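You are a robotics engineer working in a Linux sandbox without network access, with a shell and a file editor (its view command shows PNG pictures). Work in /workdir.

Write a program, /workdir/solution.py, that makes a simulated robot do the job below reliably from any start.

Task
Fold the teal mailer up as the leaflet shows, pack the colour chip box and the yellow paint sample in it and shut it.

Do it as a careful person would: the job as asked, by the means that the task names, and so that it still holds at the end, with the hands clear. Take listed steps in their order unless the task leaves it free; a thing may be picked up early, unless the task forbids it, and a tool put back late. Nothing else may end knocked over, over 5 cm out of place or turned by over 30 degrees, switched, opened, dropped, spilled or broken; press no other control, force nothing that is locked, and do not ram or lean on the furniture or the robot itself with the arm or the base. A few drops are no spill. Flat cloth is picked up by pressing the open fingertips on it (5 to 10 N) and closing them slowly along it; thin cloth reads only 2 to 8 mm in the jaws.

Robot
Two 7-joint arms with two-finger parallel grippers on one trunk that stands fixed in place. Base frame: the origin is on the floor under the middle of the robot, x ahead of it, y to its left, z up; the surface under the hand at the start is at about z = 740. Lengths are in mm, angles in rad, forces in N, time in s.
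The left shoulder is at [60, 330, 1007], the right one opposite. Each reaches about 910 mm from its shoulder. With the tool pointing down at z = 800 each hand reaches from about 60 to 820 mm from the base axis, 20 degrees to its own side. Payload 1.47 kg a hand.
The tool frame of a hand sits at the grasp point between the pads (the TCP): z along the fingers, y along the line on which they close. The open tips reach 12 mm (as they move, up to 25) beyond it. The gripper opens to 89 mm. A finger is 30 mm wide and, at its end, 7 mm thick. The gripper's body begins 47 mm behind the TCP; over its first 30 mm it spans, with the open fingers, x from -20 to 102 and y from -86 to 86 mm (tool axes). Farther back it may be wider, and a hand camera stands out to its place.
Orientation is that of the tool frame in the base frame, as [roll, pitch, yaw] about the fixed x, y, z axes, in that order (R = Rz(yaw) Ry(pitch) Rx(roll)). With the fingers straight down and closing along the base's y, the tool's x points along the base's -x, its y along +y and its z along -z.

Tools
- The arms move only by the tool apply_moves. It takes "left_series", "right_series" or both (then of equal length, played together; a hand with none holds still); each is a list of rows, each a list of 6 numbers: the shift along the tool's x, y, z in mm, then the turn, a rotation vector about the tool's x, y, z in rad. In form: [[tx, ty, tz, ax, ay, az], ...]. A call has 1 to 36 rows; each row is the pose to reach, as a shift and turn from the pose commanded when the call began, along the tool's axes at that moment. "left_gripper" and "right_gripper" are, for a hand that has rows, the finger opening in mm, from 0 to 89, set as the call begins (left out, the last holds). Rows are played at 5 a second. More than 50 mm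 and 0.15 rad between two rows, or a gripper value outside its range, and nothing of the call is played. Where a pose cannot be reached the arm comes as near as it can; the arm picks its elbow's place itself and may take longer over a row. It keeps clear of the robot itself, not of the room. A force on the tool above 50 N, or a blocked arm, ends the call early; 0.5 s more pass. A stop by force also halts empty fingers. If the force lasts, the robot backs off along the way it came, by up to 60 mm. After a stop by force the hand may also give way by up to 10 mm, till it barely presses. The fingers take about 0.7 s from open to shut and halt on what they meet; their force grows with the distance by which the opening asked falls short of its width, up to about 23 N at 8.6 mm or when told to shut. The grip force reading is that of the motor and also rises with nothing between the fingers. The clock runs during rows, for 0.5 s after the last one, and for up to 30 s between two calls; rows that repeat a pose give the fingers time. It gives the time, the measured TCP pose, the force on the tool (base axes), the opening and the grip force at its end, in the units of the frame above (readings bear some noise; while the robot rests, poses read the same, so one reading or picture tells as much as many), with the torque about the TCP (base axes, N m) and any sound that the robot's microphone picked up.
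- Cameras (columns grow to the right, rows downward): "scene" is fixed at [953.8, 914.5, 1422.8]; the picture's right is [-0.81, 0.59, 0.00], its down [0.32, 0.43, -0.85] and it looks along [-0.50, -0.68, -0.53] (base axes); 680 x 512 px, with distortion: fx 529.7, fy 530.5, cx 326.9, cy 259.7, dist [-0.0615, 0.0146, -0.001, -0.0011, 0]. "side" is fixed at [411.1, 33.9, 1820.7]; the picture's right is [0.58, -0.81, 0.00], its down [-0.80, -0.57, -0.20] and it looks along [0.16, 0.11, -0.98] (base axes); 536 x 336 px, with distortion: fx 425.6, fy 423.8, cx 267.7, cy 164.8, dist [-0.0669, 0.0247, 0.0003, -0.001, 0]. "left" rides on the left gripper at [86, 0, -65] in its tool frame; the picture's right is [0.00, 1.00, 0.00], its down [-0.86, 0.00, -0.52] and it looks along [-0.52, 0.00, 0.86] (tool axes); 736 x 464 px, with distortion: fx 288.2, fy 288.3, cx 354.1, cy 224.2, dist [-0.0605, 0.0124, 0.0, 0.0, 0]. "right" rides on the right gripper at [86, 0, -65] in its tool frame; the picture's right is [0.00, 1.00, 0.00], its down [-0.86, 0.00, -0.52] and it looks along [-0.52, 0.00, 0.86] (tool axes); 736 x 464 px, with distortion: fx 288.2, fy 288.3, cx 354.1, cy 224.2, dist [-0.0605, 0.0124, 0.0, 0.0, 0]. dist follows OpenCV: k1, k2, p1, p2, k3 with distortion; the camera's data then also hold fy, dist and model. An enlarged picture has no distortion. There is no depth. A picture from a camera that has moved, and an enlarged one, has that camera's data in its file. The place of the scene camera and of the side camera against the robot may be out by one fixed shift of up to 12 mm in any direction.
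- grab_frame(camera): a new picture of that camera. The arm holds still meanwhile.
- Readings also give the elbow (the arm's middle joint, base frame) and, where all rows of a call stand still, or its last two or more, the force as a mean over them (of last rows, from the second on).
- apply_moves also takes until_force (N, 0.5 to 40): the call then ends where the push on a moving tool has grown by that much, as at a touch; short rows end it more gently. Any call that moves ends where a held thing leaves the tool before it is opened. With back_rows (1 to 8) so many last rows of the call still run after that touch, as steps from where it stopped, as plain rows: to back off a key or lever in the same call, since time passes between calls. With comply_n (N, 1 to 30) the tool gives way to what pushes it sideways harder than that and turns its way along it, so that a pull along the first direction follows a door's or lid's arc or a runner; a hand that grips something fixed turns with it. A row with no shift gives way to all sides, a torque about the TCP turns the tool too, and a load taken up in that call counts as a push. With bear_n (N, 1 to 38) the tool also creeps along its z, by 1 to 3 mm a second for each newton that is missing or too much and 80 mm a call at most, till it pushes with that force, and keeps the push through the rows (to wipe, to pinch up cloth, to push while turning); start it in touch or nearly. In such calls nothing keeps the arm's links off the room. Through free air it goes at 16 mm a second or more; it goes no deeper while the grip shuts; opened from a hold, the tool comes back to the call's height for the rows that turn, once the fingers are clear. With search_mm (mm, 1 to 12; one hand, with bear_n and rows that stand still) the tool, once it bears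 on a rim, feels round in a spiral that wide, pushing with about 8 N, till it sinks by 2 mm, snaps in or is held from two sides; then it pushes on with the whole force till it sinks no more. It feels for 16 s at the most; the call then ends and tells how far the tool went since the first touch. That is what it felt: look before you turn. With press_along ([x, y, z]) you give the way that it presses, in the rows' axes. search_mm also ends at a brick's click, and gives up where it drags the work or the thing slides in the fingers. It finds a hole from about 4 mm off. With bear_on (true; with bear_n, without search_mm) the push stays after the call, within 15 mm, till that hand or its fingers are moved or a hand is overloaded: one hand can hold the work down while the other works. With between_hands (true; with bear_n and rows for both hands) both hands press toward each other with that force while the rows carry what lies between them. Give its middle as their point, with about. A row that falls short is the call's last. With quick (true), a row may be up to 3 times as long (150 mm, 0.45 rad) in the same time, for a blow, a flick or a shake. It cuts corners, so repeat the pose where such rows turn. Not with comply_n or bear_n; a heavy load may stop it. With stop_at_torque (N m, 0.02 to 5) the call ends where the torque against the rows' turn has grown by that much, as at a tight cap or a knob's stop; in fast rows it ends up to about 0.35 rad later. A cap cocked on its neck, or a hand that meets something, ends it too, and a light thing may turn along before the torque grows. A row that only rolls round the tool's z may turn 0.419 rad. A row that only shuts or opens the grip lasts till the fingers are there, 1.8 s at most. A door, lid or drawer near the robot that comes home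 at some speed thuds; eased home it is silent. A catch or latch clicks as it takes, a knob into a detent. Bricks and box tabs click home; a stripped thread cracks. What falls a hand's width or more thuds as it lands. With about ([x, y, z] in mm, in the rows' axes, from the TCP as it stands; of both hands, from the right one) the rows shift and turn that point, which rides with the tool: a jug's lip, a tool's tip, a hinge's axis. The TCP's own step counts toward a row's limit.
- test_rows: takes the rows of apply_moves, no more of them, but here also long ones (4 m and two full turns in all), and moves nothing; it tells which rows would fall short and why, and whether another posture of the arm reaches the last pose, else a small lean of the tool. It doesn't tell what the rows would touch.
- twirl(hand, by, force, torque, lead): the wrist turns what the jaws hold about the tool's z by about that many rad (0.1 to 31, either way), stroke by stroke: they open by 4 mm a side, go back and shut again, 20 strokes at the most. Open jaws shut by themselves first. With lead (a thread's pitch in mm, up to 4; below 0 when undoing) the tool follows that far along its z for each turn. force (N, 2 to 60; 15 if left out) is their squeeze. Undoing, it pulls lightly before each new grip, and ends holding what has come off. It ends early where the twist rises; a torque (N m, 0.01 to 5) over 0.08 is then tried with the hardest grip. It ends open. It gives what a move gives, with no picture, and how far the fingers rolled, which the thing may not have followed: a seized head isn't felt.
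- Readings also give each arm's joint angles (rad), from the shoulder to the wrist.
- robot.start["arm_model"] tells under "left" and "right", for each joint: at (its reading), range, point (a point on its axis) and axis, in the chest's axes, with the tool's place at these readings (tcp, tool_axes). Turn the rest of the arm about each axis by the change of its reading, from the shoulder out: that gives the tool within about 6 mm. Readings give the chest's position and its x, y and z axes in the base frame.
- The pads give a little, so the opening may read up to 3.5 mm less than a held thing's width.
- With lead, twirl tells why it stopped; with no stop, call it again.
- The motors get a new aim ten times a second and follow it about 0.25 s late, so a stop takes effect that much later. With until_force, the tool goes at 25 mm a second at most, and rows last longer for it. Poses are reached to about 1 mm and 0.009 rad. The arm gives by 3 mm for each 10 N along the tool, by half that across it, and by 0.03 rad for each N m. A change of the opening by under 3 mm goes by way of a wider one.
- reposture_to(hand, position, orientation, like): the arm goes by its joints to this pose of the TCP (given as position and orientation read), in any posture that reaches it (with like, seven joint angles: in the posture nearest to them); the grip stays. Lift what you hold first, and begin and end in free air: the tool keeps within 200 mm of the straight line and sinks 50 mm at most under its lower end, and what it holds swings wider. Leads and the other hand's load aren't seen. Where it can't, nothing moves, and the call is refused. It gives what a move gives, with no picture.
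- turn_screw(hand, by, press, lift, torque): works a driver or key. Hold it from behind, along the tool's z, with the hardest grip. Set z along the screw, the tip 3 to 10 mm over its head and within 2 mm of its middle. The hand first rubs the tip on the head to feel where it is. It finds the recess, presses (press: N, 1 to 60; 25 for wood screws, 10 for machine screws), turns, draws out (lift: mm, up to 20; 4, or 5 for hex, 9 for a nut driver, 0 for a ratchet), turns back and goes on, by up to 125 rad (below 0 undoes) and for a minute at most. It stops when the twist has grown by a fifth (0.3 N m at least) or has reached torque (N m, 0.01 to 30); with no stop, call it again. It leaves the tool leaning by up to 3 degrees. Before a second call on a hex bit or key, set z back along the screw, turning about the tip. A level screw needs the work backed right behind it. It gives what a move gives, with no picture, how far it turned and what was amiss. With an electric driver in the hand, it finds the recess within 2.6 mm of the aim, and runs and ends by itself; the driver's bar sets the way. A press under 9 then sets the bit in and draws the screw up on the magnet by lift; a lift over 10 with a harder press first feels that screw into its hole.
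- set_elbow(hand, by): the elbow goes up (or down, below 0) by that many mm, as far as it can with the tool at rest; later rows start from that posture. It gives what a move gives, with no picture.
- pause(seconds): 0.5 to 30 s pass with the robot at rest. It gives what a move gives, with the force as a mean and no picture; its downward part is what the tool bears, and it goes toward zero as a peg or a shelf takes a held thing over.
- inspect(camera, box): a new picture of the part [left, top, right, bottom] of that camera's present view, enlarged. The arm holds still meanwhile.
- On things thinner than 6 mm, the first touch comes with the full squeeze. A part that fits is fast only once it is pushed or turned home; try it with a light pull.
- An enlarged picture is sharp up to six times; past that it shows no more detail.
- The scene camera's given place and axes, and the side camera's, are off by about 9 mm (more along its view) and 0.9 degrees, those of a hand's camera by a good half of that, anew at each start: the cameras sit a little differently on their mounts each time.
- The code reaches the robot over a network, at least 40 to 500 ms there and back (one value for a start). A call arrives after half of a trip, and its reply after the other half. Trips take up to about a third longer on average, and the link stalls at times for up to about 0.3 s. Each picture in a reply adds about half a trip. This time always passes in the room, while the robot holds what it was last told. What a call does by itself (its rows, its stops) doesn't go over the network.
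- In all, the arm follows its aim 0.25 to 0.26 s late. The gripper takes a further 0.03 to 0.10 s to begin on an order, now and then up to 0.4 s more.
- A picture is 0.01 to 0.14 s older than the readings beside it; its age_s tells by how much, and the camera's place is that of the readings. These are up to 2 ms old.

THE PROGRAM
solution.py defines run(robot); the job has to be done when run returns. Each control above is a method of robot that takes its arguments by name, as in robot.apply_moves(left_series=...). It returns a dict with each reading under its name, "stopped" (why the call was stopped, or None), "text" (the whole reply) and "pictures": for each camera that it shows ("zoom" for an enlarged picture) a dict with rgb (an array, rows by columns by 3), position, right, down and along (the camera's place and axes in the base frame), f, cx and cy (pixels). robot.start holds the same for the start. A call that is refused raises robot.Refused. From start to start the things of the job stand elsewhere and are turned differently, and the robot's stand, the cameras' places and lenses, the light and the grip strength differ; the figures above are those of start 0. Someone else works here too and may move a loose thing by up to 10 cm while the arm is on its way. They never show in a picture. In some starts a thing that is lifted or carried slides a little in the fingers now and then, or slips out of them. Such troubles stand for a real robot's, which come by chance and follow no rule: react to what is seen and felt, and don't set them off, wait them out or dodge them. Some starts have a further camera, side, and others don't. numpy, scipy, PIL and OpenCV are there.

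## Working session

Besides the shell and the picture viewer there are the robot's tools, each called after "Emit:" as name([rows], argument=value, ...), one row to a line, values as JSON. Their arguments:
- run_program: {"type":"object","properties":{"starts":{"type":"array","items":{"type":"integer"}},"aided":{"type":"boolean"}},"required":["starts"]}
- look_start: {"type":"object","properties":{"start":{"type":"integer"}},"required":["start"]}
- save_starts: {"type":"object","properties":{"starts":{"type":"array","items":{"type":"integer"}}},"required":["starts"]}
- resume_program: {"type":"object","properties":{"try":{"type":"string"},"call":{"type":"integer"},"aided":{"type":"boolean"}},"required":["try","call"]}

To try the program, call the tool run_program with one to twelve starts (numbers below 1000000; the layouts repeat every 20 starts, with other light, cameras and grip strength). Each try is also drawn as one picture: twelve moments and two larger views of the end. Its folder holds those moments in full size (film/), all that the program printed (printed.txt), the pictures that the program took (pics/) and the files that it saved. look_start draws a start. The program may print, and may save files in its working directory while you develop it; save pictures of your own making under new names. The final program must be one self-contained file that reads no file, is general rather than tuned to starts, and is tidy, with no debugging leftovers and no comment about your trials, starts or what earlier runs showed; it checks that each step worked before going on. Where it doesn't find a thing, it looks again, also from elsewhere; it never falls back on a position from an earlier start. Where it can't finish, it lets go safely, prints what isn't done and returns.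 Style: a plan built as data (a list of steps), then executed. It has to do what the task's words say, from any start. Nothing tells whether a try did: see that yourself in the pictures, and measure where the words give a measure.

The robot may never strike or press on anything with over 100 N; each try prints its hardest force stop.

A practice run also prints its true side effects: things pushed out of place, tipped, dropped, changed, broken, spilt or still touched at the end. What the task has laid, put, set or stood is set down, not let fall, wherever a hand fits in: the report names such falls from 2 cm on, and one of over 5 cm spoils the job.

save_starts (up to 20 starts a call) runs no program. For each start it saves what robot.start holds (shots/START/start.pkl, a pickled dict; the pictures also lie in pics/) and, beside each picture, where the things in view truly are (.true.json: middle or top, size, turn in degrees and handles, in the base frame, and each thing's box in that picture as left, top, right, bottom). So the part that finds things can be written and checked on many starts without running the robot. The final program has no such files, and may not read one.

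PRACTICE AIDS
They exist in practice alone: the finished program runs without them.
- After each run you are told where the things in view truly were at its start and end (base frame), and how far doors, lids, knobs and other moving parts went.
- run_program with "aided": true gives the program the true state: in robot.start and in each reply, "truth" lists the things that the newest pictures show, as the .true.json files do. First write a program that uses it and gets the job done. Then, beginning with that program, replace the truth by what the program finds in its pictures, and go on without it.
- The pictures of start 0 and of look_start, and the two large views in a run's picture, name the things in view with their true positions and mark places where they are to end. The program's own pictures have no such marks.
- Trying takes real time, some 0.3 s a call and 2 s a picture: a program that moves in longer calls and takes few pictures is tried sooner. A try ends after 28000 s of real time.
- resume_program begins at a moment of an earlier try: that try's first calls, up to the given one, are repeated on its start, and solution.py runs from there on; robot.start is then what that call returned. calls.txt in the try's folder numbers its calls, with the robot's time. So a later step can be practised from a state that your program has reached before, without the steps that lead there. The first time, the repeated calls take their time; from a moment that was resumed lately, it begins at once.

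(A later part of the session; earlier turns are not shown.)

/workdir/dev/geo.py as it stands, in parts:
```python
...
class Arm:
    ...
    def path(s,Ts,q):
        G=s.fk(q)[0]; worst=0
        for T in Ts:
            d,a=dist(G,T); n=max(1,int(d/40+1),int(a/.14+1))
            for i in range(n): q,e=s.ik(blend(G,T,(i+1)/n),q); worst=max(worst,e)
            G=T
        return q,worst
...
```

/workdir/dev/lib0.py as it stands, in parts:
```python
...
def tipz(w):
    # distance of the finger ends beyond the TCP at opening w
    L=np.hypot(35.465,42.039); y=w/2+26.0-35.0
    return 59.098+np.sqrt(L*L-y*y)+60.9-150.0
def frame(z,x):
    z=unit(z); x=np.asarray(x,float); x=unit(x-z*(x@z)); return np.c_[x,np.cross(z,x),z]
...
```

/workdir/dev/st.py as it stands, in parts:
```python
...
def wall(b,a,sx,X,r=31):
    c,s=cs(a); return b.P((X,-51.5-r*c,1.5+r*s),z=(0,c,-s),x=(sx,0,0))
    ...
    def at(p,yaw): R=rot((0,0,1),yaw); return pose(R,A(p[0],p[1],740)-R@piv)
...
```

View /workdir/v/a.jpg

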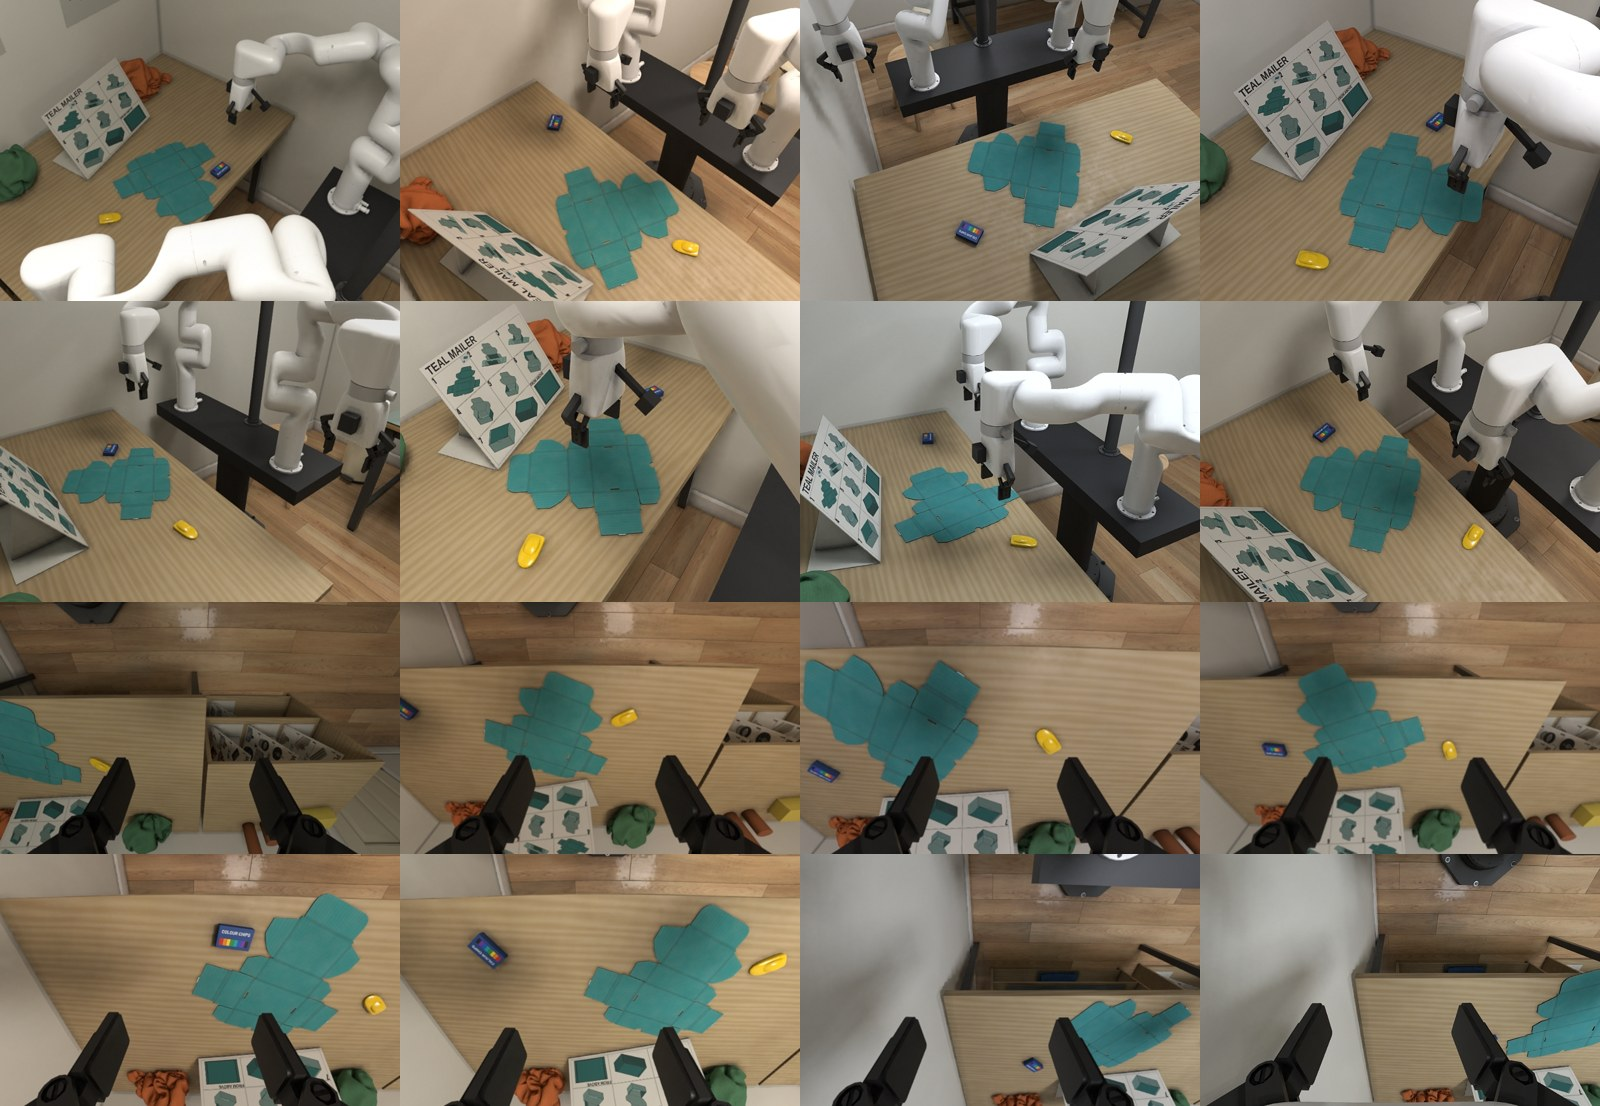

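```bash
mkdir -p /workdir/dev/f && cd /workdir/dev/f && cat > 10_base.py <<'EOF'
"""Folds the teal mailer, packs the two colour samples in it and shuts it.

The job is the list PLAN at the end of this file. Each step has an action and a check. An action
begins and ends with both hands standing by, from where their cameras measure the mailer's place
and the angles of its creases; the check reads these, and the action is repeated if it fails.

Lengths are in mm, forces in N, angles in degrees. Poses are 4 x 4 matrices in the base frame.
The mailer's frame lies on the table under the middle of its floor: Y points to the lid, X along
the front wall. A "side" is +1 for the left hand and the mailer's +X end, -1 for the others.
"""
import re
from collections import namedtuple
from functools import partial

import cv2
import numpy as np
from scipy.spatial import ConvexHull
from scipy.spatial.transform import Rotation

LEFT, RIGHT = 1, -1
SIDES = (LEFT, RIGHT)
HAND = {LEFT: "left", RIGHT: "right"}
SHOULDER = {side: np.array([60.0, side * 330.0, 1007.0]) for side in SIDES}
DOWN = (0, 0, -1)
TABLE_Z = 740.0


class Trouble(Exception):
    """An action cannot go on as planned."""


def require(condition, message):
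    if not condition:
        raise Trouble(message)


# ------------------------------------------------------------------------------------ geometry

def vec(*values):
    return np.array(values, float)


def unit(v):
    return np.asarray(v, float) / np.linalg.norm(v)


def cos_sin(angle):
    return np.cos(np.radians(angle)), np.sin(np.radians(angle))


def heading(v):
    return np.degrees(np.arctan2(v[1], v[0]))


def wrapped(angle, period=360):
    return (angle + period / 2) % period - period / 2


def pose(rotation, position):
    matrix = np.eye(4)
    matrix[:3, :3], matrix[:3, 3] = rotation, position
    return matrix


def inverse(p):
    return pose(p[:3, :3].T, -p[:3, :3].T @ p[:3, 3])


def transform(p, points):
    return np.asarray(points, float) @ p[:3, :3].T + p[:3, 3]


def turned(axis, angle, about=(0, 0, 0)):
    """The motion that turns by an angle round an axis through a point."""
    rotation = Rotation.from_rotvec(np.asarray(axis, float) * np.radians(angle)).as_matrix()
    return pose(rotation, about - rotation @ about)


def shifted(p, by):
    return pose(p[:3, :3], p[:3, 3] + by)


def raised(p, by):
    return shifted(p, (0, 0, by))


def backed(p, by):
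    """A tool pose drawn back along its fingers."""
    return shifted(p, -by * p[:3, 2])


def lying(x, y, yaw, z=TABLE_Z):
    return shifted(turned((0, 0, 1), yaw), (x, y, z))


def yaw_of(p):
    return heading(p[:3, 0])


def axes(z, x):
    """The rotation with this z axis whose x axis is nearest to the given one."""
    z = unit(z)
    x = unit(np.asarray(x, float) - z * np.dot(x, z))
    return np.c_[x, np.cross(z, x), z]


def turn_between(a, b):
    return Rotation.from_matrix(a[:3, :3].T @ b[:3, :3]).as_rotvec()


def gap(a, b):
    """Distance and angle (in rad) between two poses."""
    return np.linalg.norm(a[:3, 3] - b[:3, 3]), np.linalg.norm(turn_between(a, b))


def blend(a, b, share):
    rotation = a[:3, :3] @ Rotation.from_rotvec(turn_between(a, b) * share).as_matrix()
    return pose(rotation, a[:3, 3] + (b[:3, 3] - a[:3, 3]) * share)
EOF
cat > 20_arms.py <<'EOF'


# ---------------------------------------------------------------------------------------- arms

PAD = 15.0          # half the width of a finger pad
WRIST = 270.0       # distance of the wrist behind the TCP
REACH = 700.0       # how far from its shoulder, seen from above, a wrist works well
MAX_ROWS = 36


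def finger_length(width):
    """How far the finger ends lie beyond the TCP at this opening."""
    return np.sqrt(55.0 ** 2 - (max(width, 0) / 2 - 9) ** 2) - 30


def tool_pose(tip, along, camera, width=0, offset=(0, 0)):
    """The pose that puts the finger ends (or a point beside them, in tool x and y) at a place."""
    rotation = axes(along, camera)
    return pose(rotation, tip - rotation @ vec(*offset, finger_length(width)))


def to_wrist(side, tool):
    return (transform(tool, (0, 0, -WRIST)) - SHOULDER[side])[:2]


def stretch(side, tool):
    return np.linalg.norm(to_wrist(side, tool))


def tilt_and_spin(side, tool):
    """Splits an orientation into a tilt from straight down and the heading of the camera.

    The heading is counted from the arm's own direction, so that a change from one heading to
    another never takes the camera past the shoulder, where the last joint ends.
    """
    along = tool[:3, 2]
    axis = np.cross(DOWN, along)
    size = np.linalg.norm(axis)
    tilt = axis * np.arctan2(size, -along[2]) / max(size, 1e-9)
    outward = heading(to_wrist(side, tool))
    camera = heading(Rotation.from_rotvec(-tilt).apply(tool[:3, 0]))
    return tilt, outward + wrapped(camera - outward)


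def flight(side, start, goal, height):
    """Waypoints that rise to a height, swing the hand round and come down on the goal."""
    a, b = (raised(p, max(0, height - p[2, 3])) for p in (start, goal))
    (tilt_a, spin_a), (tilt_b, spin_b) = tilt_and_spin(side, a), tilt_and_spin(side, b)
    turn = np.radians(abs(spin_b - spin_a)) + np.linalg.norm(tilt_b - tilt_a)
    count = int(max(turn / 0.135, gap(a, b)[0] / 44)) + 1
    way = [a]
    for share in np.arange(1, count + 1) / count:
        upright = axes(DOWN, (*cos_sin(spin_a + (spin_b - spin_a) * share), 0))
        tilt = Rotation.from_rotvec(tilt_a + (tilt_b - tilt_a) * share).as_matrix()
        way.append(pose(tilt @ upright, a[:3, 3] + (b[:3, 3] - a[:3, 3]) * share))
    return way + [goal]


def in_rows(ways, step, turn):
    """Cuts the hands' waypoints into equally many rows, none longer than a step or a turn."""
    legs = max(2, *(len(way) for way in ways.values()))
    ways = {side: way + way[-1:] * (legs - len(way)) for side, way in ways.items()}
    rows = {side: [] for side in ways}
    for leg in range(1, legs):
        gaps = np.array([gap(way[leg - 1], way[leg]) for way in ways.values()])
        count = max(1, int(np.ceil((gaps / (step, turn)).max() - 1e-6)))
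        for side, way in ways.items():
            rows[side] += [blend(way[leg - 1], way[leg], (k + 1) / count) for k in range(count)]
    return rows


class Arms:
    """Moves the hands through poses given in the base frame and keeps the latest readings."""

    def __init__(self, robot):
        self.robot = robot
        self.reading = None
        self.at = {}                # measured tool poses
        self.carrying = None        # the hand that holds one of the goods
        self.clicks = 0
        self.note(robot.start)
        self.aim = dict(self.at)    # commanded tool poses

    def note(self, reply):
        self.clicks += bool(re.search(r"heard.*click", reply.get("text", "")))
        if "left_position" in reply:
            self.reading = reply
            for side, hand in HAND.items():
                rotation = Rotation.from_euler("xyz", reply[hand + "_orientation"]).as_matrix()
                self.at[side] = pose(rotation, reply[hand + "_position"])
        return reply

    def call(self, control, **arguments):
        try:
            return self.note(getattr(self.robot, control)(**arguments))
        except self.robot.Refused as refusal:
            raise Trouble(f"{control} was refused: {refusal}") from refusal

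    def width(self, side):
        return self.reading[HAND[side] + "_gripper_width"]

    def force(self, side):
        return np.array(self.reading.get(HAND[side] + "_mean force", self.reading[HAND[side] + "_force"]))

    def tip(self, side, offset=(0, 0)):
        return transform(self.at[side], (*offset, finger_length(self.width(side))))

    def move(self, ways, grips=None, step=45, turn=0.14, dwell=0, **options):
        """Takes the hands through their waypoints together; tells whether a touch ended it."""
        grips = grips or {}
        ways = {side: [self.aim[side]] + list(ways.get(side, [])) for side in {*ways, *grips}}
        rows = {side: way + way[-1:] * dwell for side, way in in_rows(ways, step, turn).items()}
        openings = {HAND[side] + "_gripper": float(width) for side, width in grips.items()}
        while any(rows.values()):
            series = {HAND[side] + "_series": [self.row(side, p) for p in way[:MAX_ROWS]]
                      for side, way in rows.items()}
            reply = self.call("apply_moves", **series, **openings, **options)
            stopped = reply["stopped"] or ("out of reach" if "out of reach" in reply["text"] else None)
            if not stopped:
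                self.aim.update({side: way[:MAX_ROWS][-1] for side, way in rows.items()})
                rows, openings = {side: way[MAX_ROWS:] for side, way in rows.items()}, {}
                continue
            self.aim.update({side: self.at[side] for side in rows})
            if "left the tool" not in stopped:
                require("until_force" in options and reply["stopped"], stopped)
                return True
            require(self.carrying not in rows, "it slipped out of the fingers")
            # The fingers only came off the card that they pressed on: play the remaining rows.
            played = int(re.search(r"\d+|$", stopped).group() or 1)
            rows = in_rows({side: [self.aim[side]] + (way[played:] or way[-1:])
                            for side, way in rows.items()}, step, turn)
        return False

    def row(self, side, goal):
        change = inverse(self.aim[side]) @ goal
        return [*change[:3, 3].tolist(), *turn_between(np.eye(4), change).tolist()]

    def go(self, side, *way, grip=None, **options):
        return self.move({side: way}, None if grip is None else {side: grip}, **options)

    def grip(self, side, width):
        self.go(side, grip=width, dwell=4 if width == 0 else 2)
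        return self.width(side)

    def fly(self, goals, grips=None, height=0):
        """Goes through free air to the goals, with the elbows up and so away from the walls."""
        ways = {side: flight(side, self.aim[side], goal, height) for side, goal in goals.items()}
        while any(ways.values()):
            self.move({side: way[:12] for side, way in ways.items() if way}, grips, step=49, turn=0.149)
            for side in [side for side in ways if ways[side]]:
                self.raise_elbow(side)
            ways, grips = {side: way[12:] for side, way in ways.items()}, None
        astray = [side for side in goals if np.greater(gap(self.at[side], goals[side]), (0.7, 0.005)).any()]
        if astray or any(self.aim[side] is not goals[side] for side in ()):
            self.aim.update({side: self.at[side] for side in astray})
            self.move({side: [goals[side]] for side in astray})

    def fly_to(self, side, goal, grip=None, height=0):
        self.fly({side: goal}, None if grip is None else {side: grip}, height)

    def raise_elbow(self, side):
        outward = unit(to_wrist(side, self.at[side]))
        elbow = self.reading[HAND[side] + "_elbow"] - SHOULDER[side]
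        if abs(outward[0] * elbow[1] - outward[1] * elbow[0]) > 60:
            self.call("set_elbow", hand=HAND[side], by=150)

    def touch(self, side, goal, force=2.0):
        """Creeps toward the goal; tells whether the hand met something on the way."""
        return self.go(side, goal, step=2, until_force=force)

    def hold_down(self, side, goal, force):
        """Touches what lies at the goal and keeps pressing on it until the hand is moved."""
        require(self.touch(side, raised(goal, -6)), "there is nothing under the holding hand")
        # A pressing arm drifts away from its shoulder, so it presses a little toward it.
        along = vec(*-0.45 * unit((goal[:3, 3] - SHOULDER[side])[:2]), -1)
        press = self.aim[side][:3, :3].T @ unit(along)
        self.go(side, dwell=5, bear_n=force, bear_on=True, press_along=press.tolist())
        self.aim[side] = self.at[side]
EOF
sed -i 's/        if astray or any(self.aim\[side\] is not goals\[side\] for side in ()):/        if astray:/' 20_arms.py
python3 - <<'E'
import numpy as np,sys
sys.path.insert(0,'/workdir/dev')
from lib0 import tipz
for w in (0,30,60,89): print(tipz(w), np.sqrt(55.0 ** 2 - (max(w, 0) / 2 - 9) ** 2) - 30)
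E
cd /workdir; grep -h -m3 -B1 -A1 -i "out of reach\|left the tool" runs/*/printed.txt | cut -c1-330 | head -20; cat runs/039_start9/calls.txt | sed -n '165,175p' | cut -c1-250
```

```text
24.257042988243 24.258639865002145
24.67014780855058 24.671747731346578
20.83149039757157 20.833060108555337
12.007448294401598 12.008927622589937
right_elbow: [308.8, -212.6, 1117.1]
right hand out of reach, approached as far as the arm can: row 6 (row 6: the arm is stretched; short by 41.0 mm and 0.087 rad)
right joints allow a turn about the tool's z of: [5.934, -0.175]
--
[press] t=5.3 | L tip[-0.6 -0.1  2.9] e[-0.6 -0.1  4.5] F[ 0.5 -2.4  7.7] w81.3 | R tip[198.  -27.4 288.8] e[ 0.  -0.2  0. ] F[ 0.2 -0.   0.1] w88.8
  STOP: stopped in row 8 (left hand): the held thing left the tool; the comman
[dragged] t=7.9 | L tip[-18.2  22.    3.3] e[0. 0. 0.] F[-0.8 -0.7  2. ] w80.0 | R tip[134.3  -2.5 288.8] e[ 0.1 -0.3  0. ] F[0.1 0.9 0.6] w88.8
      BASE [-31.  26.   1.] yaw -95.0 tilt 0
  NOTE: right hand out of reach, approached as far as the arm can: row 1 (row 1: joint 2, 7 at its end (1 is at the shoulder); short by 5.0 mm and 0.105 rad)
--
[hold] t=12.0 | L tip[18.8 18.2  8.7] e[0. 0. 0.] F[-1.3 -7.1 17.7] w71.5 | R tip[198.  -27.7 289. ] e[ 0.1 -0.5  0.2] F[ 0.2  0.1 -0.1] w88.8
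  NOTE: right hand out of reach, approached as far as the arm can: row 8 (row 8: the arm would meet the other arm; short by 4.0 mm and 0.07 rad)
--
[drag to] t=36.4 | L tip[ 0.3 17.9 -3.1] e[ 1.  -2.4 -6.2] F[ 0.9 -3.7 10.3] w82.0 | R tip[ 69.3 339.8 201.9] e[-0.7 -0.2  0.4] F[0. 0. 0.] w69.9
  STOP: stopped in row 3 (left hand): the held thing left the tool; the comman
      BASE [ -9. -30.   2.] yaw -109.0 tilt 0
--
open press [19.5 20.7  3.3] F[ 0.  -0.1  8.2] T[-0.1, 0.03, 0.04] w75.5 base [19.9  2.6  1. ] -100.0
  STOP: stopped in row 5 (left hand): the held thing left the tool; the comman
open slid [ 5.6 19.3  3.5] F[-0.1 -0.5  1.3] T[0.03, 0.03, 0.04] w80.0 base [14.   1.5  1. ] -100.0
165 339.2 s inspect
166 340.9 s apply_moves
167 341.4 s inspect
168 343.1 s apply_moves
169 343.7 s inspect
170 345.4 s apply_moves
171 345.9 s inspect
172 347.5 s apply_moves
173 348.0 s inspect
174 350.4 s apply_moves
175 351.7 s reposture_to
```

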